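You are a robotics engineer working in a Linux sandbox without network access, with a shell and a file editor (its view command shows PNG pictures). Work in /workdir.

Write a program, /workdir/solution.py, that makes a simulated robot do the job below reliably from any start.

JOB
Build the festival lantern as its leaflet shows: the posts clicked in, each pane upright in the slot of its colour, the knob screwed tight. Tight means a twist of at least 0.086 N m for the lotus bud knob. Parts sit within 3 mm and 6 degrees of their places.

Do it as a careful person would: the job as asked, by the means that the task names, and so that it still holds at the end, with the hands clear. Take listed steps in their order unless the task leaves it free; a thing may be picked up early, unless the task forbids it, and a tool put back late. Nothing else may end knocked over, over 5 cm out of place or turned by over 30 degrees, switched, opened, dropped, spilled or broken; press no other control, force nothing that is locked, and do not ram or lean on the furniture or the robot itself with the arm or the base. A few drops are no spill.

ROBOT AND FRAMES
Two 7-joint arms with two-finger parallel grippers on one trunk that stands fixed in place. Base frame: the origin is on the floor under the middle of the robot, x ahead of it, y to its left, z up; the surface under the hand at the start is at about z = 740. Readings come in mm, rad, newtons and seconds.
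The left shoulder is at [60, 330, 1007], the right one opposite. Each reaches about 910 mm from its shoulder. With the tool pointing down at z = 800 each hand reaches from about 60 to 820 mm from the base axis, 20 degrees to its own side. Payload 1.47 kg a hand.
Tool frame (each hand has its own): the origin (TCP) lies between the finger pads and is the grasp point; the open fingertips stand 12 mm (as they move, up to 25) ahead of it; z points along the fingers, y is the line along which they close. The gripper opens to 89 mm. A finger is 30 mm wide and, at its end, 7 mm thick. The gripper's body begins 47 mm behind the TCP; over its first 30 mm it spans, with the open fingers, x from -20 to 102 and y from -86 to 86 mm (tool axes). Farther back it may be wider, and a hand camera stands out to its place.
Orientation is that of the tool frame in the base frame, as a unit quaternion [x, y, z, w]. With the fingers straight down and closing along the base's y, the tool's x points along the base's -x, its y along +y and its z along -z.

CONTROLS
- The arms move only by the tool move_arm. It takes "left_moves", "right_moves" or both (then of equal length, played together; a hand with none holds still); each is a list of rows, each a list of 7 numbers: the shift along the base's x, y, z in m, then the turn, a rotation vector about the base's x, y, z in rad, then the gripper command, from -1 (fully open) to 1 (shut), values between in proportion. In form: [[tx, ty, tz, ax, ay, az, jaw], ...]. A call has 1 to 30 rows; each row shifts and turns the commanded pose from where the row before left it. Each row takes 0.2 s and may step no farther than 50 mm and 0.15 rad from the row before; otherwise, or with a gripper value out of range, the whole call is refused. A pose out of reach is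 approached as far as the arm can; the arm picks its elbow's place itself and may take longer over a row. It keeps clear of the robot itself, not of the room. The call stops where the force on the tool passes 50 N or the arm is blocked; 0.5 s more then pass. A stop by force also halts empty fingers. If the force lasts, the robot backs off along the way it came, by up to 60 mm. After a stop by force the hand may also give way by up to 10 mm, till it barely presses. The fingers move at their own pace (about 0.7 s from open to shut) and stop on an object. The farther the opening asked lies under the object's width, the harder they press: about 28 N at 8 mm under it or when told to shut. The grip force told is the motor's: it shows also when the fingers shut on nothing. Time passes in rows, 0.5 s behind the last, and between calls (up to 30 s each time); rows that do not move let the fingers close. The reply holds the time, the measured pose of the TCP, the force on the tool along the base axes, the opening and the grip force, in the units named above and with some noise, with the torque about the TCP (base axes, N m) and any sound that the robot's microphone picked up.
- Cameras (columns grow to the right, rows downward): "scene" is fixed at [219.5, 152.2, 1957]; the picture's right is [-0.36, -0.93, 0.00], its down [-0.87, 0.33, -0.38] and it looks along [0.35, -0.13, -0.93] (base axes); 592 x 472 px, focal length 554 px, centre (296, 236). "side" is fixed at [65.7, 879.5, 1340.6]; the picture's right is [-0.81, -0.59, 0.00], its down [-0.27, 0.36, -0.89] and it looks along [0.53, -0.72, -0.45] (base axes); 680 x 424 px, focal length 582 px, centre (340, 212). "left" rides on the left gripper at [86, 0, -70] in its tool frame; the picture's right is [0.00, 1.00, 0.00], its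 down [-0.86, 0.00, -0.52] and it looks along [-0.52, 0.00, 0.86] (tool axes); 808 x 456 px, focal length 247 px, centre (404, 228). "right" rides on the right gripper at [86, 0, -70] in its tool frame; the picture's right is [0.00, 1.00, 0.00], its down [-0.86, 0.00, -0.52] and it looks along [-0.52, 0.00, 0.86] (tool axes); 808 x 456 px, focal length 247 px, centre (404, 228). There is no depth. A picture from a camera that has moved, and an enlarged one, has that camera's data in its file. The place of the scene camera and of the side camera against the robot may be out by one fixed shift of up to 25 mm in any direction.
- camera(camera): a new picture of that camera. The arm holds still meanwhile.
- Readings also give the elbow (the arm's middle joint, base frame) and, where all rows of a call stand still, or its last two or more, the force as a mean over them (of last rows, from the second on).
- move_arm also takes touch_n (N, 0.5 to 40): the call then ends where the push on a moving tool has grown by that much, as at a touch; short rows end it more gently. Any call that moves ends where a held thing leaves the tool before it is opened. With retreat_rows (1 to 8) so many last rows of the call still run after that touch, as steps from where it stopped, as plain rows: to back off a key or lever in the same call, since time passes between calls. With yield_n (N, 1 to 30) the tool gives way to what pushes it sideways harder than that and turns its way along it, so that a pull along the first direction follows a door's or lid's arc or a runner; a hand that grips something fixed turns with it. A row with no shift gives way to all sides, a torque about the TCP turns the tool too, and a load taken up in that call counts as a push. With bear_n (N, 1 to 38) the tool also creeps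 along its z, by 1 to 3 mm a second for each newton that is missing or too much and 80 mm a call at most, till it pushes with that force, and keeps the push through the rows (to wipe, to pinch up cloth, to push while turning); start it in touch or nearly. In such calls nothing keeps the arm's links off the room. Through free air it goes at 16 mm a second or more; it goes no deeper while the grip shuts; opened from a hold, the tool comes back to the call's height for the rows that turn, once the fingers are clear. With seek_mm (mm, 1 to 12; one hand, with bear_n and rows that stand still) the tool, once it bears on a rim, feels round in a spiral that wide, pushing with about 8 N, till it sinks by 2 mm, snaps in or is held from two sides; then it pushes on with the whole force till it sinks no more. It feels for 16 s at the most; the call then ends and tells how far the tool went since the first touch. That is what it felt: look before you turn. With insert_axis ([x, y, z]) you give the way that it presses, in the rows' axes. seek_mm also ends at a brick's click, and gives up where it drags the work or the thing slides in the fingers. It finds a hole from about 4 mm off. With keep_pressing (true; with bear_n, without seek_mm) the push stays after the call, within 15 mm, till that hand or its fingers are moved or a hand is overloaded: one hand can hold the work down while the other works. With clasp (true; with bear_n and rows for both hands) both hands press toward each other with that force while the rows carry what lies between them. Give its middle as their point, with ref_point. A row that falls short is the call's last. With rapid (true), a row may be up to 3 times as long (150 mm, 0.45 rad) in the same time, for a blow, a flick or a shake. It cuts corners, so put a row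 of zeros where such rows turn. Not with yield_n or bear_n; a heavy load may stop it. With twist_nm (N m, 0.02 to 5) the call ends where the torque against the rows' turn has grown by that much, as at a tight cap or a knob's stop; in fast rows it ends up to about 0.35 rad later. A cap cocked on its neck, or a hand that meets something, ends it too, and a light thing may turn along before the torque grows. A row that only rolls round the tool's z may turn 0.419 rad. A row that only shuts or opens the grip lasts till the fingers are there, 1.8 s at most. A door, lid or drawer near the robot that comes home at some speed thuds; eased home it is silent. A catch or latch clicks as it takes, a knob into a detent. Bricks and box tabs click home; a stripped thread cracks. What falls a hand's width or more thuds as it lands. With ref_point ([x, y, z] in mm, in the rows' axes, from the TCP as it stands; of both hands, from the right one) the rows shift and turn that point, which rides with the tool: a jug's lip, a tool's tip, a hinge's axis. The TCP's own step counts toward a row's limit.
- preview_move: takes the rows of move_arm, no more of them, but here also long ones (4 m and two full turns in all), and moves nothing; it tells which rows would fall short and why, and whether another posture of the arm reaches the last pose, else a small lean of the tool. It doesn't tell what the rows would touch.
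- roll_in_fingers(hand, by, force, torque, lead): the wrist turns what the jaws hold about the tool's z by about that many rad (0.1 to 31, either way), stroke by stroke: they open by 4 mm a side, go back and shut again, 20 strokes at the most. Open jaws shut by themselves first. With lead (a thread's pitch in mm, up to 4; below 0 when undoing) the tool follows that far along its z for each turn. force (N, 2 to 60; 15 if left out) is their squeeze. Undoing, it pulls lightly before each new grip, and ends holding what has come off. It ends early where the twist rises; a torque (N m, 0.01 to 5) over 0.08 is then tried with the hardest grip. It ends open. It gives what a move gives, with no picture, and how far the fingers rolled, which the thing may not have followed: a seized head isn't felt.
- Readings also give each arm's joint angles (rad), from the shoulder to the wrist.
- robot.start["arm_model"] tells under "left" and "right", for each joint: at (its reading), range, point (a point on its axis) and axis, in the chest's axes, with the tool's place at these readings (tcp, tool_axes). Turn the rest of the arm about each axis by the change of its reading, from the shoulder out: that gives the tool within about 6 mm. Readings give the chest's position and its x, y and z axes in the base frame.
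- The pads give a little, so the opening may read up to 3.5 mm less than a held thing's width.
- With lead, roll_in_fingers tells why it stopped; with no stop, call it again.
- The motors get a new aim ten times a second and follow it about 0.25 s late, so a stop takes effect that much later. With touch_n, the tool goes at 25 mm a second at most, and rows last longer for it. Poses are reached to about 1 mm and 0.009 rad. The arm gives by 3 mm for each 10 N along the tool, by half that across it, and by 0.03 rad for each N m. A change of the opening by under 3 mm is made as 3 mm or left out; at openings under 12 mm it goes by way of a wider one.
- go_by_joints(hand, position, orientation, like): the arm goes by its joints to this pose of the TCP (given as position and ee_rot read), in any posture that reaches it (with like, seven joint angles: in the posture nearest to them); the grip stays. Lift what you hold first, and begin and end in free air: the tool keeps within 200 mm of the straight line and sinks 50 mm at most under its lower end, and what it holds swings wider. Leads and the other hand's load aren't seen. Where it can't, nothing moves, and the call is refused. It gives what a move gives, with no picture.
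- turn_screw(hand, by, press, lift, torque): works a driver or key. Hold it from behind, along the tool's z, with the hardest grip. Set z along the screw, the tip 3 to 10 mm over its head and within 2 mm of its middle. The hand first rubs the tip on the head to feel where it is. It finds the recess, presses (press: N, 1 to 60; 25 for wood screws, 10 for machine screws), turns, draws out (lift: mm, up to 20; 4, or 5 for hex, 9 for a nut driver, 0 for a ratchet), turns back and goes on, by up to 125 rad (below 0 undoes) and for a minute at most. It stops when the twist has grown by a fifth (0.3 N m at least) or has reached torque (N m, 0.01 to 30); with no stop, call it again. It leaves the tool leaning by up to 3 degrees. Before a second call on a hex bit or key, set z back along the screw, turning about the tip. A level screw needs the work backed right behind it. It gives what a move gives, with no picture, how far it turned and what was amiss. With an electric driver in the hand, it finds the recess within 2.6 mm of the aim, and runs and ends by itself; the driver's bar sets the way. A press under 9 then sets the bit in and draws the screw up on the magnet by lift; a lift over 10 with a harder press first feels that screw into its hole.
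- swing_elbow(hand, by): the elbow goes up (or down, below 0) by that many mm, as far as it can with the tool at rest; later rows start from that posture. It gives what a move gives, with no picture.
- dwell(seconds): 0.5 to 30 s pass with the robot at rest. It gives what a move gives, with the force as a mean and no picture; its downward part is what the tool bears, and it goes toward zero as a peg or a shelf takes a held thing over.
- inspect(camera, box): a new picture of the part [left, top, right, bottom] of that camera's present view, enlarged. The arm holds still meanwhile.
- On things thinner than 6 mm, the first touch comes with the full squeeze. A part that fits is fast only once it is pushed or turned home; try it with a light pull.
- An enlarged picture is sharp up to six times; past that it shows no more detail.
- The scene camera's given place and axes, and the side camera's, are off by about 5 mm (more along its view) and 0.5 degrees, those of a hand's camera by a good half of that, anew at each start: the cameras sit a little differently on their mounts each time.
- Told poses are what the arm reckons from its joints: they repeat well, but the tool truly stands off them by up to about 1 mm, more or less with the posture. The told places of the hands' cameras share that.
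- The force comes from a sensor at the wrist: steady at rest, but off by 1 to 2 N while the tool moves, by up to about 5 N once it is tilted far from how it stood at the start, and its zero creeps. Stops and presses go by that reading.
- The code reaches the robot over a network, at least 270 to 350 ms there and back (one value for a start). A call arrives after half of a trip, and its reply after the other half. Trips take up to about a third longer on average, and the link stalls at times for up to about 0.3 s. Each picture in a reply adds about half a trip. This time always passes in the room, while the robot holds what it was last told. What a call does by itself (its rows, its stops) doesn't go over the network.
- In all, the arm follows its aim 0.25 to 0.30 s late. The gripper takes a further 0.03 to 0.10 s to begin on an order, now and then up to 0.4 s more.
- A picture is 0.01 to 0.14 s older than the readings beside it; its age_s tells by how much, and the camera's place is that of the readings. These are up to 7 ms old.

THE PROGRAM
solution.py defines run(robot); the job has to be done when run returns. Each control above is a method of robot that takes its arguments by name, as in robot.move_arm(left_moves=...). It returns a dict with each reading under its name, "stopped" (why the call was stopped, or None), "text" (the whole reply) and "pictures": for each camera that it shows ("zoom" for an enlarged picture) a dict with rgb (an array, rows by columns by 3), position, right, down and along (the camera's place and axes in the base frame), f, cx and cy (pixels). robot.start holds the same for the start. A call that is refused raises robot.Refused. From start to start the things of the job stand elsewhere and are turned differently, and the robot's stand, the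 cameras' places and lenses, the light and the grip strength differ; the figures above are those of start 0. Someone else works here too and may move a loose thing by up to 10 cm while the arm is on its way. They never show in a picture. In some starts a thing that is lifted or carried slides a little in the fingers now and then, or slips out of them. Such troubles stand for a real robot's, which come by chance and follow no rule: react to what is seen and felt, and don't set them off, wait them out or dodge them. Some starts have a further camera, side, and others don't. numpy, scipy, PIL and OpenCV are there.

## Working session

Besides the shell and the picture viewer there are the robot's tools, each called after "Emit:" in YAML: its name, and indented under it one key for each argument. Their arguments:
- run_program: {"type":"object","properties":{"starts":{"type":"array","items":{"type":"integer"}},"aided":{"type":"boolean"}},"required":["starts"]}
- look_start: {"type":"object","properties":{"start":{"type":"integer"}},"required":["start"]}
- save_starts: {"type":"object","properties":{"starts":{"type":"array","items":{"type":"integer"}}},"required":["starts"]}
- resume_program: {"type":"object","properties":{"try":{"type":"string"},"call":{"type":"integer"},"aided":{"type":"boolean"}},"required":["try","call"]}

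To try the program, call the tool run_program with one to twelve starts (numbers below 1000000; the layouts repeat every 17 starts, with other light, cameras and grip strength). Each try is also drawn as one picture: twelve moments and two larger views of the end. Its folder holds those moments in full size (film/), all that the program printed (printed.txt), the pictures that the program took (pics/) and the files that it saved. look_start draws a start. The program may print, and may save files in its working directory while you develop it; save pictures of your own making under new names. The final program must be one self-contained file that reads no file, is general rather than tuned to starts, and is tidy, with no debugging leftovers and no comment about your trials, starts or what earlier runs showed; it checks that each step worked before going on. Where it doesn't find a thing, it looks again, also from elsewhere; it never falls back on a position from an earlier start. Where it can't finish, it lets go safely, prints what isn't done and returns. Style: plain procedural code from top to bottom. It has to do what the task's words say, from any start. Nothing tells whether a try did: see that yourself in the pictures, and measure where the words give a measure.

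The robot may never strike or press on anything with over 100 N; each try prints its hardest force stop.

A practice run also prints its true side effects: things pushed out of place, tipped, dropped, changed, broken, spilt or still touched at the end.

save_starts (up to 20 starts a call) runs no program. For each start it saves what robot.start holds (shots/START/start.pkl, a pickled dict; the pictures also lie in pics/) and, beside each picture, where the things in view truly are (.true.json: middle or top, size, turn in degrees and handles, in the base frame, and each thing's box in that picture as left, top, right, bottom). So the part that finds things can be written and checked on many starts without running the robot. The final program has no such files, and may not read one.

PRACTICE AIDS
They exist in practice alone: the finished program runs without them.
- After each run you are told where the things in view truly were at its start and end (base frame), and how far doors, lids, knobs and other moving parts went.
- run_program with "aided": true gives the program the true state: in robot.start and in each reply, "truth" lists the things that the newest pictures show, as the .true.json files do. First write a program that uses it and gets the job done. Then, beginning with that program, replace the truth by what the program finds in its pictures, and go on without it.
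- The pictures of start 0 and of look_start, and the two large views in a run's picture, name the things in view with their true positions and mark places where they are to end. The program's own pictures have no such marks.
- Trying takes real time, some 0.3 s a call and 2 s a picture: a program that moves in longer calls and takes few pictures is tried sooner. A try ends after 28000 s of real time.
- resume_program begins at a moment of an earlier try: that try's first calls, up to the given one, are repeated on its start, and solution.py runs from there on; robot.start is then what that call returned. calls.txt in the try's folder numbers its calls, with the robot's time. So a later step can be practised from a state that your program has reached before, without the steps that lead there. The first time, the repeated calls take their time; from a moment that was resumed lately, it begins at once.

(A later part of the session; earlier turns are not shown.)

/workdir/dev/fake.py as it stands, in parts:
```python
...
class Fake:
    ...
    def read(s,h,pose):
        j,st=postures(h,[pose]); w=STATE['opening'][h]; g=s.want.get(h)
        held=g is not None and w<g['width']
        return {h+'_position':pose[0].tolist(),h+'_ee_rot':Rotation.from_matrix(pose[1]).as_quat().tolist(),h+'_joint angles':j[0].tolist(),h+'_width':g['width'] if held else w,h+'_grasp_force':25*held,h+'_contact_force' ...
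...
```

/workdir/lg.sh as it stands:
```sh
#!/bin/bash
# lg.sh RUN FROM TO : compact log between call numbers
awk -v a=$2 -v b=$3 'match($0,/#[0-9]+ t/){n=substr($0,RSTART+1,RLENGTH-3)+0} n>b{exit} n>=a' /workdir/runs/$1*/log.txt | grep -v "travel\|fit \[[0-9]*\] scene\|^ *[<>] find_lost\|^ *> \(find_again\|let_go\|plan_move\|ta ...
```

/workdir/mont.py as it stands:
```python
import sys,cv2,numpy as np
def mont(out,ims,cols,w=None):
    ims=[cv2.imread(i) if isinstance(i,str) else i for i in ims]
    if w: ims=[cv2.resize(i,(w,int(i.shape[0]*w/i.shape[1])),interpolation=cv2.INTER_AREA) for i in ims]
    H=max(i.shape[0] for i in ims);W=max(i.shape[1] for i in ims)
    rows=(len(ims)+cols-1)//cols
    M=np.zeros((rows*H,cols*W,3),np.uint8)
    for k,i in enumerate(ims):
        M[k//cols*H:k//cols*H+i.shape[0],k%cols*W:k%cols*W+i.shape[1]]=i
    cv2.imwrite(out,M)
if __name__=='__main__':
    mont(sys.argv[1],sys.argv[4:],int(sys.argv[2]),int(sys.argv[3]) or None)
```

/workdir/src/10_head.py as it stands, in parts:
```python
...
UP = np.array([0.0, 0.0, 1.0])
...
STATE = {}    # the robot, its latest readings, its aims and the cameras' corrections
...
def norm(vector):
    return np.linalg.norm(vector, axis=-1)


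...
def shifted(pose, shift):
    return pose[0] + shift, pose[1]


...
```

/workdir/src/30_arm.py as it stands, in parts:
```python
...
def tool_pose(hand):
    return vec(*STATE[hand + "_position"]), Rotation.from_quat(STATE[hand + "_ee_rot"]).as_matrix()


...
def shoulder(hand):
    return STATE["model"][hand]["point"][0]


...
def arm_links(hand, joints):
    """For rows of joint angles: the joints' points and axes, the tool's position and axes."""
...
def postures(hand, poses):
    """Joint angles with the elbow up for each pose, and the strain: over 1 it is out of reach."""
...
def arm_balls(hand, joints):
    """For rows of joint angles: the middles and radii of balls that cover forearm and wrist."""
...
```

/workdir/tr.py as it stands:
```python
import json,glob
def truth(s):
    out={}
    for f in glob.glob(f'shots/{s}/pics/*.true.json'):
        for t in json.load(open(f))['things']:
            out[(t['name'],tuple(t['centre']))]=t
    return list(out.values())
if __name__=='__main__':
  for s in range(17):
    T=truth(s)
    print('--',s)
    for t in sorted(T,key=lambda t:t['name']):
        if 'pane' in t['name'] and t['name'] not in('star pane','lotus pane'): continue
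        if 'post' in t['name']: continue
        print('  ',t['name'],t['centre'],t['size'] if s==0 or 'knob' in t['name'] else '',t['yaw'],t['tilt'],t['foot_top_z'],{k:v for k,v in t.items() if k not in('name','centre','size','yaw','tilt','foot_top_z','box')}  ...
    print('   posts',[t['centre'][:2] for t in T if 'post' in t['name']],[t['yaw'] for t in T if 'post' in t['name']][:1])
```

```bash
cd /workdir && sed -n '/^def look_round/,$p' src/57_fallen.py
```

```text
def look_round(spot, aways=(70, 200, 330), levels=(990, 1070), leans=(0.2, 0.7)):
    """Views from many sides of what lies round a spot on the table."""
    around, rays = spot + grid(span(130, 65), span(130, 65), (5, 130)), [np.zeros(3)]
    for hand in HANDS:
        park(hand)
    views = [photo(camera, around) for camera in fixed_cameras()]
    for hand, count in zip(sorted(HANDS, key=lambda hand: norm(spot - shoulder(hand))), (3, 2)):
        tree, lens = obstacles(hand), lens_of(hand)
        options = viewpoints(hand, spot, tree, aways, levels, leans)
        for _ in range(count):
            ranked = []
            for pose, awkward in options:
                view = lens_at(lens, pose)
                ray = view["told"][0] - spot
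                novelty = min(norm(unit(ray) - np.array(rays)).min(), 0.7)
                ranked.append((norm(ray) / 600 + 0.4 * awkward - 1.5 * novelty
                               - in_sight(view, around, []).mean(), pose))
            if go_and_look(hand, ranked, tree):
                views.append(photo(hand, around))
                rays.append(unit(lens_of(hand)["told"][0] - spot))
        park(hand)
    return [view for view in views if view]


def buried(points, things):
    """Which points lie well inside the table or one of the things."""
    inside = points[:, 2] < TABLE - 2
    for thing in things:
        near = np.flatnonzero(norm(points - middle_of(thing)) < thing["shape"]["radius"])
        local = carry(invert(thing["pose"]), points[near])
        for planes in thing["shape"]["solids"]:
            inside[near] |= (local @ planes[:, :3].T + planes[:, 3]).max(1) < -1.5
    return inside


def colour_votes(thing, view, points):
    """How much a view speaks for or against the thing being at each point. Its colour counts
    for little in front of known things that have that colour too."""
    shrink = shrink_for(view, points.mean(0), 0.6 * CELL)
    names = {thing["colour"] or COLOUR_NAMES[int(c)] for c in set(thing["shape"]["dots"][:, 6])}

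    def likeness_at(picture, places):
        return np.max([sample_map(picture, name, shrink, project(view, places)) for name in names], 0)

    others = known_things([thing])
    unlike = [other for other in others if other["kind"] != "leaflet" and np.mean(
        np.r_[0, likeness_at(view, dots_in_sight(view, [other], 100)[0])] > 0.4) < 0.3]
    alike, anew = likeness_at(view, points), likeness_at(unexplained(view, [thing, *unlike]), points)
    seen = np.concatenate([in_sight(view, part, others) for part in np.array_split(points, 40)])
    return seen * ((alike - 0.3).clip(max=0.12) + (anew - 0.4).clip(0, 0.25))


def unlike_ones(poses, scores, apart, most):
    """The best poses, leaving out those whose ends are near those of a better one."""
    ends, scores, kept = np.array([[p[0], p[0] + 100 * p[1][:, 2]] for p in poses]), scores.copy(), []
    while len(kept) < most and scores.max() > -9:
        kept.append(poses[scores.argmax()])
        scores[norm(ends - ends[scores.argmax()]).sum(1) < apart] = -9
    return kept


def likely_poses(thing, views, spot):
    """Poses of any kind round a spot, at which the views show the thing's colours and edges."""
    shape, size = thing["shape"], (69, 69, 50)
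    cells = np.indices(size).reshape(3, -1).T
    points = spot + CELL * (cells - (34, 34, -0.5))
    votes = np.mean([colour_votes(thing, view, points) for view in views], axis=0)
    votes = np.where(buried(points, known_things([thing])), -0.3, votes).reshape(size)
    smooth = gaussian_filter(votes.clip(0), shape["radius"] / CELL / 5)
    middles = np.argsort(-smooth.ravel())[:6000]
    rim = int(shape["radius"] / CELL) + 2
    votes = np.pad(votes, rim, constant_values=-0.2).astype(np.float32)
    strides = np.array(votes.strides) // votes.itemsize
    body = shape["dots"][:40, :3] - shape["dots"][:40, 3:6] - shape["middle"]
    turns = Rotation.random(2000, random_state=0).as_matrix()
    starts = (cells[middles] + rim) @ strides
    offsets = (body @ turns.transpose(0, 2, 1) / CELL).round().astype(int) @ strides
    scores = np.array([votes.ravel()[row[:, None] + starts].mean(0) for row in offsets])
    poses = [(points[middle] - turns[k] @ shape["middle"], turns[k])
             for middle, k in zip(middles, scores.argmax(0))]
    poses, merits = unlike_ones(poses, scores.max(0), 25, 150), []
    for pose in poses:
        set_pose(thing, pose)
        merits.append(sum(sweep(thing, view, 3 * grid(*[(-1, 0, 1)] * 3), [0 * UP], 4, 40, 80)
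                          for view in views).max())
    return unlike_ones(poses, np.array(merits), 50, 6)


def rod_merits(view, field, shrink, middles, ways):
    """How well a map of edges shows both long sides of a post that lies at each middle and way."""
    normals = unit(np.cross(ways, middles - eye_of(view)[0]))
    x, y = across_edges(view, normals).T
    axis = middles + np.linspace(-58, 58, 12)[:, None, None] * ways
    sides = [(sample(field, (project(view, axis + side * normals) + 0.5) / shrink - 0.5)
              * np.c_[x * x - y * y, 2 * x * y]).sum(2) for side in (-6, 6)]
    return np.minimum(*sides).clip(0).mean(0)


def likely_rods(post, views, spot):
    """Poses round a spot at which the views show a post's long edges where nothing known has any.
    Each is first sought level in one view, and then along that view's lines of sight."""
    maps, poses, merits = [], [], []
    for view in views:
        shrink = shrink_for(view, spot, 2.0)
        field = scaled_map(view, "edges", shrink)
        fresh = np.ones(field.shape[:2], np.uint8)
        for x, y in project(view, edges_in_sight(view, known_things([post]), 9999)[0]) / shrink:
            cv2.circle(fresh, (int(x), int(y)), 1, 0, -1)
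        maps.append((view, field * fresh[..., None], shrink))
    flat = grid(span(170, 14), span(170, 2.5), [24])
    level = [(spot + point, axes[:, 0]) for axes in map(spin, np.arange(0, 180, 3) * DEG)
             for point in flat @ axes.T]
    middles, ways = map(np.array, zip(*level))
    heights = TABLE + grid(range(6, 130, 3), range(6, 130, 3))
    for view, field, shrink in maps:
        scores, eye = rod_merits(view, field, shrink, middles, ways), eye_of(view)[0]
        for _ in range(4):
            k = scores.argmax()
            scores[(norm(middles - middles[k]) < 25) & (np.abs(ways @ ways[k]) > 0.9)] = 0
            rays = middles[k] + np.outer((-55, 55), ways[k]) - eye
            ends = eye + rays * ((heights - eye[2]) / rays[:, 2])[..., None]
            tried = ends.mean(1), unit(ends[:, 1] - ends[:, 0])
            total = sum(rod_merits(*each, *tried) for each in maps)
            middle, way = (column[total.argmax()] for column in tried)
            poses.append((middle - 68 * way, align(UP, way)))
            merits.append(total.max())
    return unlike_ones(poses, np.array(merits), 40, 4)


def afloat(thing, play):
    """A thing that is free in every way, as fit takes it."""
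    return thing, middle_of(thing), freedom([play] * 3, [play * 90 / thing["shape"]["radius"]] * 3)


def search_freely(thing, views):
    """Moves and turns a thing every way, in ever smaller steps, to where the views show it."""
    for step in (4.0, 3.0, 1.5):
        shifts = step * grid(*[range(-2, 3)] * 3)
        turns = grid((-1, 0, 1), (-1, 0, 1), (-1, 0, 1) if thing["shape"]["fold"] else [0])
        turns = turns * (1.5 * step / vec(*thing["shape"]["reaches"])) @ thing["pose"][1].T
        scores = sum(sweep(thing, view, shifts, turns, step, 60, 120) for view in views)
        row, column = np.unravel_index(scores.argmax(), scores.shape)
        set_pose(thing, shifted(pivoted(thing["pose"], turn(turns[row]), pivot_of(thing)),
                                shifts[column]))


def tell_top(pane, views):
    """Turns a loose pane's pose end for end if the views say so: its dark rim is widest at the
    foot, and its emblem is nearer the top."""
    vote = 0.0
    for view in views:
        face = 2.5 * np.sign(carry(invert(pane["pose"]), eye_of(view)[0])[1])
        for way in (1, -1):
            rim, field, emblem = (carry(pane["pose"], grid(range(-wide, wide + 1, 2), [face],
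                                                           59 + way * np.arange(*heights)))
                                  for wide, heights in ((22, (-52, -45)), (22, (-41, -35)),
                                                        (8, (13, 25))))
            rim, field, emblem = (sample(view["rgb"], project(view, points))[
                in_sight(view, points, known_things([pane]))] for points in (rim, field, emblem))
            clear = abs(unit(eye_of(view)[0] - middle_of(pane)) @ pane["pose"][1][:, 1])
            if min(len(rim), len(field)) > 40:
                vote += way * clear * np.log(np.median(field.sum(1)) / np.median(rim.sum(1)))
            if len(emblem) > 40:
                vote += 0.3 * way * clear * (colour_distance(chroma(emblem), pane["colour"])
                                             > 0.3).mean()
    if vote < 0:
        set_pose(pane, end_for_end(pane))


def is_near_seat(thing, station):
    off = thing["pose"][0] - seat_pose(station)[0]
    return (norm(off[:2]) < (9 if thing["kind"] == "pane" else 3)
            and abs(off[2]) < station["short"] + 1 and lean_of(thing) < 9 * DEG)


def fit_freely(thing, views, pose, near):
    """Fits a thing from a pose, free in every way and then at rest, with the things near it.
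    Gives (merit, pose) for each fit that is possible and borne out."""
    fits, others = [], known_things([thing])
    skins, places = cKDTree(skin_of(others)), [other["pose"] for other in near]
    set_pose(thing, pose)
    search_freely(thing, views)
    for at_ease in (False, True):
        if at_ease and norm(middle_of(thing) - carry(at_rest(thing, thing["pose"]),
                                                     thing["shape"]["middle"])) > 10:
            break
        if at_ease:
            set_pose(thing, at_rest(thing, thing["pose"]))
        fit(views, [resting(thing) if at_ease else afloat(thing, 4)]
            + [resting(other, 0.3) for other in near])
        for other, place in zip(near, places):
            set_pose(other, place)
        skin = skin_of([thing])
        if (skins.query(skin)[0] < 3).mean() < 0.65 and buried(skin, others).mean() < 0.2 \
                and borne_out([thing], views):
            fits.append((merit_of(thing, views) + 0.02 * at_ease, thing["pose"]))
    return fits


def end_for_end(thing):
    return pivoted(thing["pose"], turn(math.pi * thing["pose"][1][:, 1]), middle_of(thing))


def turns_like(thing):
    return [thing["pose"], end_for_end(thing)]


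def rests_like(thing):
    """Every way in which a compact thing may rest where it is posed."""
    start, spot, poses = thing["pose"], middle_of(thing), []
    for position, axes in resting_poses(thing["kind"]) if thing["shape"]["radius"] < 60 else ():
        for yaw in np.arange(1 if is_upright((position, axes)) else 6) * 60 * DEG:
            place_middle(thing, (position, spin(yaw) @ axes), spot)
            poses.append(thing["pose"])
    set_pose(thing, start)
    return poses


def review(things, views):
    """Checks how seated parts lean after a knock. Those that the views don't bear out are lost."""
    for thing in things:
        if thing["host"]:
            find_lean(thing, views)
            fit(views, [resting(root_of(thing), 0.1), in_holder(thing)])
            edges, _, count = evidence([thing], views)
            for member in family(thing) if count > 200 and edges < 0.5 else ():
                member.update(host=None, lost=True)


def find_fallen(thing, least=1.2):
    """Looks for a part round where it was last known, however it has come to lie."""
    start, spot = thing["pose"], vec(*middle_of(thing)[:2], TABLE)
    views = look_round(spot)
    stations = [station for station in thing["stations"] if station["host"]]
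    near = [other for other in known_things([thing]) if other["host"] is None and not is_askew(other)
            and other["kind"] != "leaflet" and norm(other["pose"][0] - spot) < 300]
    fit(views, [resting(other) for other in near])
    for other in near:
        set_pose(other, at_rest(other, other["pose"]))
    poses = [pose for view in views[::3] for _, pose in likely_rests(thing, view, spot, 230)[:2]]
    poses += [start, *map(seat_pose, stations), *likely_poses(thing, views, spot)]
    poses += likely_rods(thing, views, spot) if thing["kind"] == "post" else []
    fits = [found for pose in poses for found in fit_freely(thing, views, pose, near)]
    for poses_like in (rests_like, turns_like) if fits else ():
        set_pose(thing, max(fits, key=lambda found: found[0])[1])
        fits += [found for pose in poses_like(thing) for found in fit_freely(thing, views, pose, near)]
    merit, pose = max(fits, key=lambda found: found[0], default=(0, start))
    thing["lost"] = merit < least
    set_pose(thing, start if thing["lost"] else pose)
    if thing["lost"]:
        return False
    if thing["kind"] == "pane":
        tell_top(thing, views)
    pose = thing["pose"]
    if not any(is_near_seat(thing, station) and fit_seated(thing, station, views)
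               for station in stations):
        set_pose(thing, pose)
        thing.update(lost=False, failures=[])
        if not is_askew(thing):
            set_pose(thing, at_rest(thing, pose))
    review([other for other in known_things([thing])
            if norm((middle_of(other) - middle_of(thing))[:2]) < 150], views)
    return True


def find_rolled(thing):
    """Looks for a part all over the table, and closely at each new spot where it seems to be."""
    start = thing["pose"]
    searched = [middle_of(thing)]
    for view in lookouts():
        if find(thing, view):
            thing["lost"] = True
            if norm((middle_of(thing) - searched)[:, :2]).min() > 100:
                searched.append(middle_of(thing))
                if find_fallen(thing):
                    return True
    set_pose(thing, start)
    return False


def find_missing():
    """Finds again whatever has dropped out of a hand or is not where it was."""
    holders = [THINGS[name] for name in ("base", "rack", "block")]
    return find_lost(holders) and all(
        find_fallen(thing) or find_rolled(thing) or find_fallen(thing, 1.05)
        for thing in THINGS.values() if thing["lost"] and thing["host"] is None)


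def panes_stand():
    """Whether no view from round the closed lantern shows a pane tipped against a rail."""
    base, stand = THINGS["base"], True
    views = look_round(base["pose"][0], (260, 340), (900, 970), (0.7, 1.1))
    for pane in of_kind("pane"):
        (foot, axes), shares = pane["pose"], []
        for lean in (7, -7, 0):
            set_pose(pane, (foot, turn(lean * DEG * axes[:, 0]) @ axes))
            fit(views, [resting(base, 1.5), in_holder(pane)])
            shares.append(evidence([pane], views)[0])
        stand &= max(shares) < max(shares[-1] + 0.2, 0.72)
    return stand
```

```bash
cd /workdir && W=140 ./lg.sh 030_start16 596 612 | grep -v "^fit \[[0-9, ]*\] scene" | sed 's/T \[[^]]*\]//' | head -30; echo ----; W=140 ./lg.sh 030_start4 84 96 | sed 's/T \[[^]]*\]//' | head -30; echo ---; W=140 ./lg.sh 030_start2 138 146 | sed 's/T \[[^]]*\]//' | head -12
```

```text
#597 t1431 r26 [504.3 -35.6 988.9] F [0.7 0.2 0. ]  w 88.8 0.1 
#599 t1439 r29 [590.2 -144.7 989.1] F [1. 0.4 0.2]  w 88.8 0.1 
#601 t1444 r18 [456.4 -396.9 988.9] F [1.4 0. -0.1]  w 88.8 0.1 
#603 t1448 r10 [420.7 -700. 1039.9] F [1. 0.5 0. ]  w 88.8 0.1 
#604 t1449 go_by_joints r0 [419.7 -700.1 1039.5] F [0.8 0.5 -0.1]  w 88.8 0.0 
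#605 t1454 l20 [619.2 106.3 990.6] F [0.5 -0.2 0.7]  w 88.8 0.1 
#607 t1459 l14 [578.2 -16.2 990.1] F [0.5 -0.1 0.3]  w 88.8 0.0 
#609 t1465 l24 [419.5 700.2 1040.9] F [0.4 -0.3 0.5]  w 88.8 0.1 
< look_round [view:scene view:side view:right view:right view:right view:left] 
< find_fallen True (43s)
FOUND True pane 5 [574.1 -56. 777.3] z [-3.2 79.1 61.1] None askew True TRUTH ['hare pane [575.0, -57.0, 777.0] yaw -178.0 tilt 52']
< plan_move None 
> fetch pane 5
> plan_fetch pane 5
< plan_fetch [left {}] (3s)
> grasp pane 5 left {} 0.00
#612 t1506 l25 [621.2 18.5 836.5] F [0.3 -0.1 0.4]  w 21.6 0.2 
----
#84 t230 r1 T5 [417.8 51.7 772.3] F [-0.1 -1.3 0.5]  w 41.6 0.0 
#85 t232 r1 [417.9 51.6 772.3] F [0. -1.1 0.7]  w 26.0 27.7 
< grasp True 
> pick_up knob
#86 t234 r1 T6 [417.7 51.6 784. ] F [0.1 -1.6 0.4]  w 26.0 27.1 
< pick_up True 
< take True 
> put knob @None 1.05
#87 t240 r26 [432.1 308.8 795.2] F [0.1 2.5 -2.6]  w 26.0 27.6 
> lower knob @None
#88 t244 r19 T3 [432. 309.5 766. ] F [0.3 2.6 -2.2]  w 26.0 27.0 STOP18 the force on the tool changed 
< lower True 
< put True 
> release knob @None right
#89 t246 r1 [432. 309.5 765.9] F [0.2 2.4 -2.4]  w 41.6 0.1 
#90 t247 r2 [378.9 288.3 797.5] F [0.3 2.2 -2.9]  w 41.6 0.1 
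fit [316] right knob [449.9 315.1 739.6] yaw 57.7 z [-0. -0.] moved [0.1 0.1 -0.4] 0.1deg ev 0.90 0.82 146
< look_at True 
< release True 
< bring True (62s)
< stand_knob True (62s)
CHECKPOINT 91 bring lamp
> bring lamp [@base]
< plan_move [@base left grip35/30 5.56 6.22] 
> grasp lamp left grip35/30 5.56
#93 t251 r30 [378.6 289.5 833.2] F [0.4 2.7 -2.9]  w 41.6 0.1 right hand out of reach, approached as far as the arm can: ro
#94 t257 r22 [152.4 -70.4 889.5] F [0.2 3.2 -2.3]  w 41.6 0.0 
#95 t259 r18 [214.4 -219.9 925.9] F [0. 2.8 -1.6]  w 41.6 0.0 right hand out of reach, approached as far as the arm can: r
#96 t260 r14 [216. -223.9 928.2] F [0.2 2.9 -1.6]  w 41.6 0.0 right hand out of reach, approached as far as the arm can: r
---
#138 t291 l1 T6 [610.5 205.4 891.8] F [-0.1 -0.2 -0.4]  w 11.9 21.1 
< draw_out True 
< take True 
> put post 2 @base 5.76
#139 t295 l14 [548.4 -66.3 1039.3] F [0.2 0.1 0.2]  w 25.5 0.1 heard: thud
#140 t298 dwell r0 {'seconds': 1.5} [420. -700.3 1041. ] F [0.1 0.1 -0.3]  w 68.2 0.1 
#141 t299 l1 [547.7 -66.9 1039.7] F [0.2 -0.1 -0.2]  w 3.5 0.0 heard: thud
DROP post 2 at [548. -66.1 988.4] TRUTH ['lantern post [-12.0, -257.0, 39.0] yaw 110.0 tilt 60', 'lantern post [-133.0, -354.0, 6.0] yaw 43.
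< put False 
> find_fallen post 2
> look_round [548. -66.1 740. ]
#145 t308 l28 [419.3 700.9 1039.9] F [0.1 0.1 -0.4]  w 3.5 0.1 
```

```bash
cd /workdir && grep -A32 "CHECKPOINT 91" runs/030_start4/log.txt | sed 's/F \[[^]]*\] T \[[^]]*\]//' | cut -c1-330 | head -24; cat src/60_move.py | sed -n '1,175p'
```

```text
CHECKPOINT 91 bring lamp
> bring lamp [@base]
 fit [317] scene leaflet [857.7 302.6 739.8] yaw 0.8 z [-0.1  0. ] moved [ 1.2  1.4 -0.2] 0.1deg ev 0.89 0.66 400
 fit [318] scene base [632.9 -15.  740. ] yaw -27.4 z [ 0. -0.] moved [ 0.4 -0.9  0. ] 0.2deg ev 0.83 0.66 400
 fit [319] scene roof [ 810.3 -425.3  740. ] yaw 16.9 z [-0.  0.] moved [-0.1 -0.1  0. ] 1.2deg ev 0.81 0.85 400
 fit [320] scene frame [643.8 423.5 740. ] yaw 16.3 z [-0. -0.] moved [ 0.1 -1.2 -0. ] 0.1deg ev 0.78 0.73 400
 fit [321] scene rack [ 705.4 -213.8  740. ] yaw 94.9 z [-0.  0.] moved [-0.1 -1.1 -0. ] 0.1deg ev 0.66 0.48 268
 fit [322] scene block [614.5 193.2 740. ] yaw 14.0 z [-0.  0.] moved [-0.6  0.3 -0. ] 0.6deg ev 0.60 0.45 284
 fit [323] scene drum [ 477.8 -163.4  740. ] yaw -0.0 z [ 0. -0.] moved [ 0.4 -0.3  0. ] 0.0deg ev 0.74 0.42 375
 fit [324] scene lamp [486.7 -37.6 740. ] yaw 0.0 z [-0.  0.] moved [ 0.2  0.8 -0. ] 0.0deg ev 0.83 0.47 139
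 fit [325] scene knob [452.7 316.6 740. ] yaw 57.7 z [ 0. -0.] moved [ 0.3  0.3 -0. ] 0.0deg ev 0.90 0.71 111
 > find_lost [base rack block]
 < find_lost True 
 > plan_move lamp [@base]
 < plan_move [@base left grip35/30 5.56 6.22] 
 > take lamp left grip35/30 5.56
  > grasp lamp left grip35/30 5.56
   #93 t251  r30  [378.6 289.5 833.2]  w 41.6 0.1  right hand out of reach, approached as far as the arm can: row 2 (row 2: the arm would meet the other arm; short by 36.0 mm and 0.0 rad)
   #94 t257  r22  [152.4 -70.4 889.5]  w 41.6 0.0  
   #95 t259  r18  [ 214.4 -219.9  925.9]  w 41.6 0.0  right hand out of reach, approached as far as the arm can: row 5 (row 5: joint 2, 4 at its end (1 is at the shoulder); short by 27.0 mm and 0.035 rad)
   #96 t260  r14  [ 216.  -223.9  928.2]  w 41.6 0.0  right hand out of reach, approached as far as the arm can: row 1 (row 1: joint 2, 4 at its end (1 is at the shoulder); short by 34.0 mm and 0.052 rad)
   #97 t261  r14  [ 216.8 -227.7  930.4]  w 41.6 0.0  right hand out of reach, approached as far as the arm can: row 1 (row 1: joint 2, 4 at its end (1 is at the shoulder); short by 34.0 mm and 0.052 rad)
  < grasp False 
 < take False 
# ---------------------------------------------------------------- moving

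def is_gripped(hand, grip):
    """Whether the fingers press on something about as wide as the grip has it."""
    off = STATE[hand + "_width"] - grip["width"]
    return (STATE[hand + "_grasp_force"] > 3 and STATE[hand + "_width"] > 1
            and -1 - grip["slack"] < off < grip["slack"])


def still_holds(hand, grip):
    """Whether something still keeps the fingers from the opening asked."""
    return STATE["opening"][hand] + 1.2 < STATE[hand + "_width"] < grip["width"] + grip["slack"]


def note(reply):
    """Takes in a reply's readings; what a hand holds goes along with it, unless it slipped out."""
    STATE.update({key: value for key, value in reply.items() if key != "pictures"})
    for hand in HANDS:
        for thing in riders(hand):
            set_pose(thing, compose(tool_pose(hand), thing["in hand"]))
            if not still_holds(hand, thing["grip"]):
                thing.update(host=None, lost=True)


def force_on(hand):
    return vec(*STATE[hand + "_contact_force"])


def play(hand, poses, **options):
    """Leads the hand's aim through the poses, a row for each. False if it was stopped."""
    jaw = float(np.clip(1 - 2 * STATE["opening"][hand] / OPEN, -1, 1))
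    for first in range(0, len(poses), 30):
        rows = []
        for position, axes in poses[first:first + 30]:
            aim = STATE["aim"][hand]
            rows.append([*((position - aim[0]) / 1000).tolist(),
                         *turn_of(axes @ aim[1].T).round(6).tolist(), jaw])
            STATE["aim"][hand] = position, axes
        try:
            note(STATE["robot"].move_arm(**{hand + "_moves": rows}, **options))
        except STATE["robot"].Refused:
            STATE["stopped"] = "refused"
        if STATE["stopped"]:
            STATE["aim"][hand] = tool_pose(hand)
            return False
    return True


def stand_still(hand, rows=1, **options):
    return play(hand, [STATE["aim"][hand]] * rows, **options)


def set_opening(hand, width):
    STATE["opening"][hand] = width
    stand_still(hand)


def straight(start, end, step=40.0):
    """Poses along the straight way between two poses that are turned much alike."""
    rotation = turn_of(end[1] @ start[1].T)
    count = int(max(norm(end[0] - start[0]) / step, norm(rotation) / 0.12)) + 1
    return [(start[0] + t * (end[0] - start[0]), turn(t * rotation) @ start[1])
            for t in np.arange(1, count + 1) / count]


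def swept(hand, start, end, step):
    """Poses between any two. The hand goes round the shoulder, and the tool's lean and roll
    change apart, so that neither shoulder nor wrist flips."""
    ends = []
    for pose in (start, end):
        bearing, lean, roll = split_axes(hand, pose)
        ends.append(np.r_[(pose[0] - shoulder(hand)) @ spin(bearing), bearing, lean, roll])
    change = ends[1] - ends[0]
    length = norm(change[:3]) + abs(change[3]) * max(norm(end[:2]) for end in ends)
    angle = abs(change[3] + change[7]) + norm(change[4:7]) * (1 + 0.5 * abs(change[3]))
    count = int(max(length, 330 * angle, 165 * abs(change[7])) / step) + 1
    return [(shoulder(hand) + spin(p[3]) @ p[:3], spin(p[3]) @ turn(p[4:7]) @ tool_axes(p[7]))
            for p in ends[0] + np.outer(np.arange(1, count + 1) / count, change)]


def go(hand, goal, **options):
    """A short straight move, steered by where the hand really is."""
    now, aim = tool_pose(hand), STATE["aim"][hand]
    end = aim[0] + goal[0] - now[0], goal[1] @ now[1].T @ aim[1]
    return play(hand, straight(aim, end), **options)


def off_goal(hand, goal):
    """How far the hand is from a pose, with its turn taken at an arm of 100 mm."""
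    now = tool_pose(hand)
    return max(norm(now[0] - goal[0]), 100 * norm(turn_of(now[1] @ goal[1].T)))


def eased(hand, goal):
    """A goal drawn a little toward the hand: the joints stick, so full corrections overshoot."""
    error = goal[0] - tool_pose(hand)[0]
    return shifted(goal, -np.clip(0.6 * error, -0.35, 0.35))


def go_exactly(hand, goal, within=0.8, **options):
    for _ in range(3):
        if off_goal(hand, goal) > within and not go(hand, eased(hand, goal), **options):
            return False
    return off_goal(hand, goal) < 3


def clearances(hand, tree, poses, width, load):
    """The room round hand, arm and load at each pose; far below zero where it is out of reach."""
    joints, strain = postures(hand, poses)
    if strain.max() > 1.03:
        return np.full(len(poses), -99.0)
    gaps = arm_gaps(tree, hand, joints)
    for k, pose in enumerate(poses):
        gaps[k] = min(gaps[k], hand_gap(tree, pose, width), *table_gaps(pose, width))
        if len(load):
            points = carry(pose, load)
            gaps[k] = min(gaps[k], load_gap(tree, points), points[:, 2].min() - TABLE)
    return gaps


def raised(hand, pose, height, by_leaning):
    """The pose lifted to a height and, to stay in reach there, drawn in or leant outward."""
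    pose = shifted(pose, max(height - pose[0][2], 0) * UP)
    outward = spin(split_axes(hand, pose)[0]) @ vec(1, 0, 0)
    options = [(pose[0], turn(0.08 * k * np.cross(outward, UP)) @ pose[1]) if by_leaning
               else shifted(pose, -15 * k * outward) for k in range(12)]
    return options[np.argmin(np.maximum(postures(hand, options)[1], 0.85))]


def detours(hand, start, goal):
    """Lists of poses to pass on the way: none, ever higher ones, then ones behind or beside."""
    yield []
    for height, by_leaning in itertools.product(range(860, 1200, 45), (False, True)):
        if height > min(start[0][2], goal[0][2]) + 15:
            yield [raised(hand, pose, height, by_leaning) for pose in (start, goal)]
    for back, aside, pose in itertools.product((60, 0, 120), (200, 0), (goal, start)):
        stops = [backed(pose, back), shifted(backed(pose, back), vec(0, SIDE[hand] * aside, 0))]
        yield stops[::-1] if pose is goal else stops


def plan_route(hand, goal):
    """The poses to pass on a clear way to the goal, the lowest such way; None without one."""
    start, best = tool_pose(hand), (0.0, None)
    held = [member for thing in riders(hand) for member in family(thing)]
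    load = carry(invert(start), skin_of(held))
    load, tree = load[thinned(len(load), 500)], obstacles(hand, held)
    width = STATE[hand + "_width"] if held else STATE["opening"][hand]
    at_ends = [max(clearances(hand, tree, [pose], width, load)[0], 1) for pose in (start, goal)]
    for stops in detours(hand, start, goal):
        stops = [start, *stops, goal]
        poses = [pose for a, b in zip(stops, stops[1:]) for pose in swept(hand, a, b, 14)]
        positions = np.array([pose[0] for pose in poses])
        wanted = np.min([0.75 * gap + 0.12 * norm(positions - end[0])
                         for gap, end in zip(at_ends, (start, goal))], axis=0).clip(max=22)
        share = (clearances(hand, tree, poses, width, load) / wanted).min()
        if share >= 1:
            return stops[1:]
        best = max(best, (share, stops[1:]), key=lambda pair: pair[0])
    return best[1] if best[0] > 0.4 else None


def follow_route(hand, goal):
    """Takes the hand to a pose by a clear way. False if it did not get there."""
    stops = plan_route(hand, goal)
    if stops is None:
        return False
    poses = []
    for start, end in zip([STATE["aim"][hand]] + stops, stops):
        poses += swept(hand, start, end, 40) + [end]
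    if not play(hand, poses):
        return False
    if off_goal(hand, goal) > 4:
        STATE["aim"][hand] = tool_pose(hand)
    return go_exactly(hand, goal, 1.5)
```

```bash
cd /workdir && sed -n '175,240p' src/60_move.py; grep -A90 "CHECKPOINT 91" runs/030_start4/log.txt | grep "#\|REFUSED" | sed 's/F \[[^]]*\] T \[[^]]*\]//' | cut -c1-200 | tail -8; grep -n "def obstacles" -A22 src/30_arm.py; grep -n "def postures" -A32 src/30_arm.py
```

```text
def parking_pose(hand):
    return vec(420, SIDE[hand] * 700, 1040), tool_axes(SIDE[hand] * 0.8)


def drift(hand):
    """How far each joint is from the elbow-up posture that the plans count on."""
    return np.abs(postures(hand, [tool_pose(hand)])[0][0] - STATE[hand + "_joint angles"])


def is_wound_up(hand):
    """Whether shoulder or wrist have turned over, or the wrist is so straight that it may."""
    off = drift(hand)
    return off[0] > 0.9 or off[4] > 1.2 or STATE[hand + "_joint angles"][5] < 0.3


def park(hand):
    """Takes the hand out of the way of the other and of the cameras, and unwinds its arm."""
    goal = parking_pose(hand)
    if off_goal(hand, goal) > 10 and not follow_route(hand, goal) and STATE["stopped"]:
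        return False
    if norm(tool_pose(hand)[0] - goal[0]) < 200 and (drift(hand).max() > 0.4
                                                     or off_goal(hand, goal) > 10):
        go_by_joints(hand, goal)
    return off_goal(hand, goal) < 10


def travel(hand, goal):
    """Takes the hand to a pose, by way of its parking place where the arm must be unwound."""
    if not riders(hand) and norm(goal[0] - tool_pose(hand)[0]) > 100 and is_wound_up(hand):
        park(hand)
    if follow_route(hand, goal):
        return True
    return (not STATE["stopped"] and is_wound_up(hand) and park(hand)
            and follow_route(hand, goal))


def go_by_joints(hand, goal):
    """Brings the arm to a pose in free air, in the elbow-up posture."""
    like = postures(hand, [goal])[0][0]
    try:
        note(STATE["robot"].go_by_joints(
            hand=hand, position=goal[0].tolist(), like=like.tolist(),
            orientation=Rotation.from_matrix(goal[1]).as_quat().tolist()))
    except STATE["robot"].Refused:
        return False
    STATE["aim"][hand] = tool_pose(hand)
    return off_goal(hand, goal) < 10


def take_stock(robot):
    """Sets up the state from the robot's start."""
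    STATE.clear()
    THINGS.clear()
    draw_shapes()
    note(robot.start)
    read_arm_model(robot.start)
    STATE.update({"robot": robot, "gains": {}, "opening": dict.fromkeys(HANDS, OPEN),
                  "aim": {hand: tool_pose(hand) for hand in HANDS},
                  "mounts": dict.fromkeys(robot.start["pictures"], ORIGIN)})
    STATE["first views"] = {camera: make_view(camera, picture)
                            for camera, picture in robot.start["pictures"].items()}


   #93 t251  r30  [378.6 289.5 833.2]  w 41.6 0.1  right hand out of reach, approached as far as the arm can: row 2 (row 2: the arm would meet the other arm; short by 36.0 mm and 0.0 rad)
   #94 t257  r22  [152.4 -70.4 889.5]  w 41.6 0.0  
   #95 t259  r18  [ 214.4 -219.9  925.9]  w 41.6 0.0  right hand out of reach, approached as far as the arm can: row 5 (row 5: joint 2, 4 at its end (1 is at the shoulder); short by 27.0 mm and 0.035 
   #96 t260  r14  [ 216.  -223.9  928.2]  w 41.6 0.0  right hand out of reach, approached as far as the arm can: row 1 (row 1: joint 2, 4 at its end (1 is at the shoulder); short by 34.0 mm and 0.052 
   #97 t261  r14  [ 216.8 -227.7  930.4]  w 41.6 0.0  right hand out of reach, approached as far as the arm can: row 1 (row 1: joint 2, 4 at its end (1 is at the shoulder); short by 34.0 mm and 0.052 
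112:def obstacles(hand, without=(), parked=False):
113-    """What a hand must keep off: the things' skins and, unless it will be parked, the other arm."""
114-    clouds, other = [skin_of(known_things(without))], other_hand(hand)
115-    if not parked:
116-        middles, radii = arm_balls(other, np.array([STATE[other + "_joint angles"]]))
117-        around = unit(grid(*[(-1, -0.3, 0.3, 1)] * 3))
118-        clouds += [middle + (radius + 15) * around for middle, radius in zip(middles[0], radii)]
119-        clouds.append(gripper_skin(other))
120-    return cKDTree(np.vstack(clouds))
121-
122-
123-def hand_gap(tree, pose, width):
124-    """The gripper's least distance from the obstacles, up to 40 mm."""
125-    near = tree.query_ball_point(carry(pose, vec(25, 0, -55)), 150)
126-    if not near:
127-        return 40.0
128-    points = carry(invert(pose), tree.data[near]).astype(np.float32)
129-    gap = 40.0
130-    for low, high in hand_boxes(width).astype(np.float32):
131-        outside = np.maximum(np.maximum(low - points, points - high), 0)
132-        gap = min(gap, math.sqrt(np.einsum("ij,ij->i", outside, outside).min()))
133-    return gap
134-
49:def postures(hand, poses):
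50-    """Joint angles with the elbow up for each pose, and the strain: over 1 it is out of reach."""
51-    model, side = STATE["model"][hand], SIDE[hand]
52-    positions, axes = np.array([p[0] for p in poses]), np.array([p[1] for p in poses])
53-    rest = []
54-    for pose in poses:
55-        bearing, lean, roll = split_axes(hand, pose)
56-        rest.append([-side * bearing, 0.5, 0, 1.6, 0, max(1.1 + lean[1], 0.3), side * roll])
57-    joints = np.array(rest)
58-    for _ in range(16):
59-        points, directions, position, now = arm_links(hand, joints)
60-        error = np.c_[(positions - position) / 300, turn_of(axes @ now.transpose(0, 2, 1))]
61-        jacobian = np.concatenate([np.cross(directions, position[:, None] - points) / 300,
62-                                   directions], 2) * vec(1, 1, 0.4, 1, 1, 1, 1)[:, None]
63-        step = jacobian @ np.linalg.solve(jacobian.transpose(0, 2, 1) @ jacobian
64-                                          + 0.001 * np.eye(6), error[..., None])
65-        step = step[..., 0] * vec(1, 1, 0.4, 1, 1, 1, 1)
66-        joints += step / np.maximum(np.abs(step).max(1, keepdims=True) / 0.4, 1)
67-        joints[:, 3] = np.maximum(joints[:, 3], 0.45)
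68-    room = np.minimum(joints - model["range"][:, 0], model["range"][:, 1] - joints).min(1)
69-    stretch = norm(points[:, 4] - points[:, 0])
70-    strain = np.max([(stretch - 546) / 100, (330 - stretch) / 100, (0.75 - room) / 0.55], 0)
71-    return joints, np.maximum(strain, 0) + 2 * (norm(error) > 0.006)
72-
73-
74-def arm_balls(hand, joints):
75-    """For rows of joint angles: the middles and radii of balls that cover forearm and wrist."""
76-    points, directions, position, axes = arm_links(hand, joints)
77-    elbow, wrist, outward = points[:, 3], points[:, 4], SIDE[hand] * directions[:, 5]
78-    middles = [elbow + t * (wrist - elbow) for t in np.linspace(0, 1, 7)]
79-    middles += [wrist + 62 * outward, wrist + 50 * outward + 0.2 * (elbow - wrist)]
80-    middles += [position - back * axes[:, :, 2] for back in (160, 200, 240, 275)]
81-    return np.stack(middles, 1), vec(62, 56, 52, 50, 48, 48, 48, 42, 42, 44, 45, 46, 46)
```

```bash
cd /workdir && grep -H "out of reach" runs/02[3-9]*/log.txt runs/030*/log.txt | sed 's/runs\///; s/\/log.txt: */ /; s/F \[[^]]*\] T \[[^]]*\]//; s/hand out of reach, approached as far as the arm can://; s/(row [0-9]*://; s/ t[0-9]* //; s/ w [0-9. ]*//; s/(1 is at the shoulder)//; s/\.[0-9] / /g; s/  */ /g' | cut -c1-150 | awk '{c[$1]++; if (c[$1]<=3) print}' | head -50; grep -c "out of reach" runs/02[3-9]*/log.txt runs/030*/log.txt | awk -F: '{n++; s+=$2} END {print n, s}'
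```

```text
023_start10 #90 l23 [ 486 637 1024.7] left row 16 joint 5, 6 at its end ; short by 10 mm and 0.052 rad)
023_start10 #91 l4 [ 459 659 1030. ] left row 2 joint 5, 6 at its end ; short by 11 mm and 0.052 rad)
023_start10 #92 l3 [ 451. 667 1032.2] left row 1 joint 5, 6 at its end ; short by 7 mm and 0.035 rad)
023_start14 #755 l25 {'touch_n': 5} [515 -2 969.7] left row 5 joint 7 at its end ; short by 0 mm and 0.087 rad)
023_start14 #756 l21 {'touch_n': 5} [516 -0 969. ] left row 1 joint 7 at its end ; short by 0 mm and 0.105 rad)
023_start14 #757 l21 {'touch_n': 5} [517. -0 968.9] left row 1 joint 7 at its end ; short by 1 mm and 0.122 rad)
023_start9 #702 l25 {'touch_n': 5} [501 -24 967.1] left row 5 joint 7 at its end ; short by 0 mm and 0.052 rad)
023_start9 #703 l21 {'touch_n': 5} [502 -23 966.8] left row 1 joint 7 at its end ; short by 0 mm and 0.105 rad)
023_start9 #704 l21 {'touch_n': 5} [501 -23 966.6] left row 1 joint 7 at its end ; short by 1 mm and 0.122 rad)
024_start16 #60 l10 [ 447 673 1033.7] left row 6 joint 6, 7 at its end ; short by 9 mm and 0.017 rad)
024_start16 #61 l1 [ 439 679 1034.5] left row 1 joint 6, 7 at its end ; short by 28 mm and 0.07 rad)
024_start16 #62 l1 [ 431 685. 1034.7] left row 1 joint 6, 7 at its end ; short by 19 mm and 0.052 rad)
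025_start22 #180 l4 [ 433 682 1032.4] left row 1 joint 6, 7 at its end ; short by 21 mm and 0.035 rad)
025_start22 #181 l1 [ 430 684 1033.5] left row 1 joint 6, 7 at its end ; short by 19 mm and 0.035 rad)
025_start22 #182 l1 [ 427 686 1033.7] left row 1 joint 6, 7 at its end ; short by 16 mm and 0.035 rad)
025_start30 #132 l30 [ 439 677 1033.7] left row 28 joint 6, 7 at its end ; short by 30 mm and 0.07 rad)
025_start30 #134 l1 [ 435. 680 1034. ] left row 1 joint 6, 7 at its end ; short by 25 mm and 0.052 rad)
025_start30 #135 l1 [ 432 682 1034.6] left row 1 joint 6, 7 at its end ; short by 22 mm and 0.052 rad)
027_start1 #1379 r1 [ 769 -299 919.9] right row 1 the arm is stretched; short by 6 mm and 0.035 rad)
027_start1 #1380 r1 [ 770 -299 919.6] right row 1 the arm is stretched; short by 6 mm and 0.035 rad)
027_start1 #1381 r1 [ 770. -299 919.1] right row 1 the arm is stretched; short by 6 mm and 0.035 rad)
027_start2 #745 r22 [ 588 -311 1054.1] right row 9 joint 5, 6 at its end ; short by 12 mm and 0.017 rad)
027_start2 #746 r11 [ 434 -664 1042.2] right row 11 joint 5, 6 at its end ; short by 39 mm and 0.07 rad)
027_start2 #747 r1 [ 431 -668. 1042.3] right row 1 joint 5, 6 at its end ; short by 33 mm and 0.052 rad)
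027_start4 #1034 r1 [ 760 -232 921.1] right row 1 the arm is stretched; short by 14 mm and 0.07 rad)
027_start4 #1035 r1 [ 759 -232 920.4] right row 1 the arm is stretched; short by 13 mm and 0.07 rad)
027_start4 #1036 r1 [ 759 -232 920.4] right row 1 the arm is stretched; short by 14 mm and 0.07 rad)
028_start11 #911 r1 [ 767 -233 922.6] right row 1 the arm is stretched; short by 9 mm and 0.052 rad)
028_start11 #912 r1 [ 767 -234 923.3] right row 1 the arm is stretched; short by 9 mm and 0.052 rad)
028_start11 #913 r1 [ 766 -234 921.7] right row 1 the arm is stretched; short by 9 mm and 0.035 rad)
028_start14 #42 r23 [406 249 871.7] right row 16 the arm would meet the other arm; short by 7 mm and 0.017 rad)
028_start14 #43 r3 [405 249 872.4] right row 1 the arm would meet the other arm; short by 39 mm and 0.052 rad)
028_start14 #44 r3 [405 249 872.4] right row 1 the arm would meet the other arm; short by 39 mm and 0.052 rad)
029_start34 #69 l15 [ 487 648 1029.2] left row 9 joint 6, 7 at its end ; short by 9 mm and 0.017 rad)
029_start34 #70 l3 [ 456 669 1032.3] left row 2 joint 6, 7 at its end ; short by 19 mm and 0.052 rad)
029_start34 #71 l2 [ 446 676 1033.2] left row 1 joint 6, 7 at its end ; short by 12 mm and 0.035 rad)
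029_start36 #55 l11 [ 446. 676 1031.3] left row 7 joint 6, 7 at its end ; short by 8 mm and 0.017 rad)
029_start36 #56 l1 [ 435 683 1032.5] left row 1 joint 6, 7 at its end ; short by 24 mm and 0.052 rad)
029_start36 #57 l1 [ 432 685 1033.1] left row 1 joint 6, 7 at its end ; short by 19 mm and 0.052 rad)
029_start42 #55 l18 [ 485 653. 1027.9] left row 12 joint 6, 7 at its end ; short by 12 mm and 0.035 rad)
029_start42 #56 l3 [ 462 666 1030.2] left row 2 joint 6, 7 at its end ; short by 27 mm and 0.07 rad)
029_start42 #57 l2 [ 447 677. 1032. ] left row 1 joint 6, 7 at its end ; short by 9 mm and 0.017 rad)
030_start12 #59 r12 [ 453 -672 1029.7] right row 8 joint 6, 7 at its end ; short by 18 mm and 0.035 rad)
030_start12 #60 r2 [ 444 -677 1031.8] right row 1 joint 6, 7 at its end ; short by 11 mm and 0.035 rad)
030_start12 #61 r1 [ 438 -682 1032.3] right row 1 joint 6, 7 at its end ; short by 28 mm and 0.07 rad)
030_start16 #91 r18 [ 476 -660 1027.3] right row 13 joint 6, 7 at its end ; short by 24 mm and 0.052 rad)
030_start16 #92 r2 [ 456 -671 1030.4] right row 1 joint 6, 7 at its end ; short by 12 mm and 0.035 rad)
030_start16 #93 r2 [ 446 -677 1030.9] right row 1 joint 6, 7 at its end ; short by 12 mm and 0.035 rad)
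030_start4 #93 r30 [378 289 833.2] right row 2 the arm would meet the other arm; short by 36 mm and 0 rad)
030_start4 #95 r18 [ 214 -219 925.9] right row 5 joint 2, 4 at its end ; short by 27 mm and 0.035 rad)
52 88
```

```bash
cd /workdir && cat > /tmp/t.py <<'EOF'
exec(open('/workdir/dev/off.py').read())
import glob
for run,ck in (('030_start4',91),('028_start14',None)):
    f=sorted(glob.glob(f'runs/{run}/ck*.bin'),key=lambda s:int(s.split('ck')[-1][:-4]))
    print([x.split('/')[-1] for x in f[:4]])
    if not ck: continue
    st,th,n,b=pickle.loads(zlib.decompress(open(f'runs/{run}/ck{ck}.bin','rb').read())); STATE.update(st)
    L=arm_links('left',np.array([STATE['left_joint angles']]))[0][0]; print('left',L.round())
    tp=tool_pose('right'); print(tp[0],tp[1][:,2])
    for dz in (0,36,72):
        j=postures('right',[shifted(tp,dz*UP)])[0]; R=arm_links('right',j)[0][0]
        m,r=arm_balls('right',j); 
        seg=L[0]+np.linspace(0,1,20)[:,None]*(L[3]-L[0])
        d=norm(m[0][:,None]-seg).min(1); print(dz,R[3].round(),R[4].round(),'to upper arm',(d-r).round(), 'to shoulder',(norm(m[0]-shoulder('left'))-r).min().round())
    print('real',arm_links('right',np.array([STATE['right_joint angles']]))[0][0][3:5].round())
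EOF
python3 /tmp/t.py; sed -n '82,111p' src/30_arm.py; grep -n "def arm_gaps" -A8 src/30_arm.py; grep -m3 -B3 "would meet" runs/028_start14/log.txt | sed 's/F \[[^]]*\] T \[[^]]*\]//' | cut -c1-120 | head -5
```

```text
['ck2.bin', 'ck37.bin', 'ck91.bin']
left [[  60.  330. 1007.]
 [  60.  330. 1007.]
 [  91.  351. 1298.]
 [ 127.  389. 1291.]
 [ 367.  645. 1286.]
 [ 367.  645. 1286.]
 [ 419.  700. 1189.]]
[378.9 288.3 797.5] [ 0.81  0.3  -0.5 ]
0 [  93.  -84. 1171.] [222. 171. 966.] to upper arm [377. 336. 296. 258. 225. 198. 183. 161. 182. 202. 171. 145. 126.] to shoulder 126.0
36 [  95.  -99. 1191.] [221. 166. 998.] to upper arm [395. 353. 311. 271. 235. 204. 182. 164. 191. 185. 156. 131. 115.] to shoulder 115.0
72 [  97. -114. 1208.] [ 220.  162. 1029.] to upper arm [414. 370. 326. 283. 245. 210. 184. 169. 201. 173. 145. 123. 111.] to shoulder 111.0
real [[ 148. -101. 1176.]
 [ 222.  170.  965.]]
['ck2.bin', 'ck39.bin', 'ck91.bin', 'ck123.bin']


def fingertip(width):
    """How far the fingers' ends stand ahead of the TCP at this opening."""
    return math.sqrt(55 ** 2 - (width / 2 - 9) ** 2) - 30


def hand_boxes(width):
    """The lowest and highest corners of boxes in the tool frame that cover the gripper: four for
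    the fingers' ends, four for their links, then the palm, the body and the camera."""
    half, tip, boxes = width / 2, fingertip(width), []
    for thick, low, high in ((8, tip - 18, tip), (14, tip - 38, tip - 18),
                             (27, tip - 55, tip - 38), (53 - 0.12 * width, -80, tip - 55)):
        boxes.append([-15, half, low, 15, half + thick, high])
        boxes.append([-15, -half - thick, low, 15, -half, high])
    boxes += [[-22, -38, -80, 22, 38, -47], [-33, -42, -150, 33, 42, -77],
              [-58, -22, -122, -30, 22, -79], [20, -9, -135, 85, 9, -88],
              [76, -17, -102, 112, 17, -61]]
    return np.array(boxes, float).reshape(-1, 2, 3)


def gripper_skin(hand):
    """Points all over a gripper as it stands."""
    clouds = []
    for low, high in hand_boxes(STATE[hand + "_width"]):
        points = grid(*[np.linspace(a, b, int((b - a) / 9) + 2) for a, b in zip(low, high)])
        clouds.append(points[((points == low) | (points == high)).any(1)])
    return carry(tool_pose(hand), np.vstack(clouds))


143:def arm_gaps(tree, hand, joints):
144-    """For rows of joint angles: the arm's least distance from the obstacles and the table."""
145-    middles, radii = arm_balls(hand, joints)
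146-    distance = np.minimum(tree.query(middles, distance_upper_bound=150)[0], middles[..., 2] - TABLE)
147-    return (distance - radii).min(1)
148-
149-
150-def load_gap(tree, points):
151-    return min(tree.query(points, distance_upper_bound=40)[0].min(), 40.0)
   > grasp knob right grip-30/26.6 3.14
    > travel right [326.2 304.8 804.4]
     #41 t107  r30  [ 634.1 -116.4  933.7]  w 41.2 0.1  
     #42 t111  r23  [406.9 249.4 871.7]  w 41.2 0.1  right hand out of reach, approached as far as the arm can: row 16 (
     #43 t113  r3  [405.9 249.8 872.4]  w 41.2 0.0  right hand out of reach, approached as far as the arm can: row 1 (ro
```

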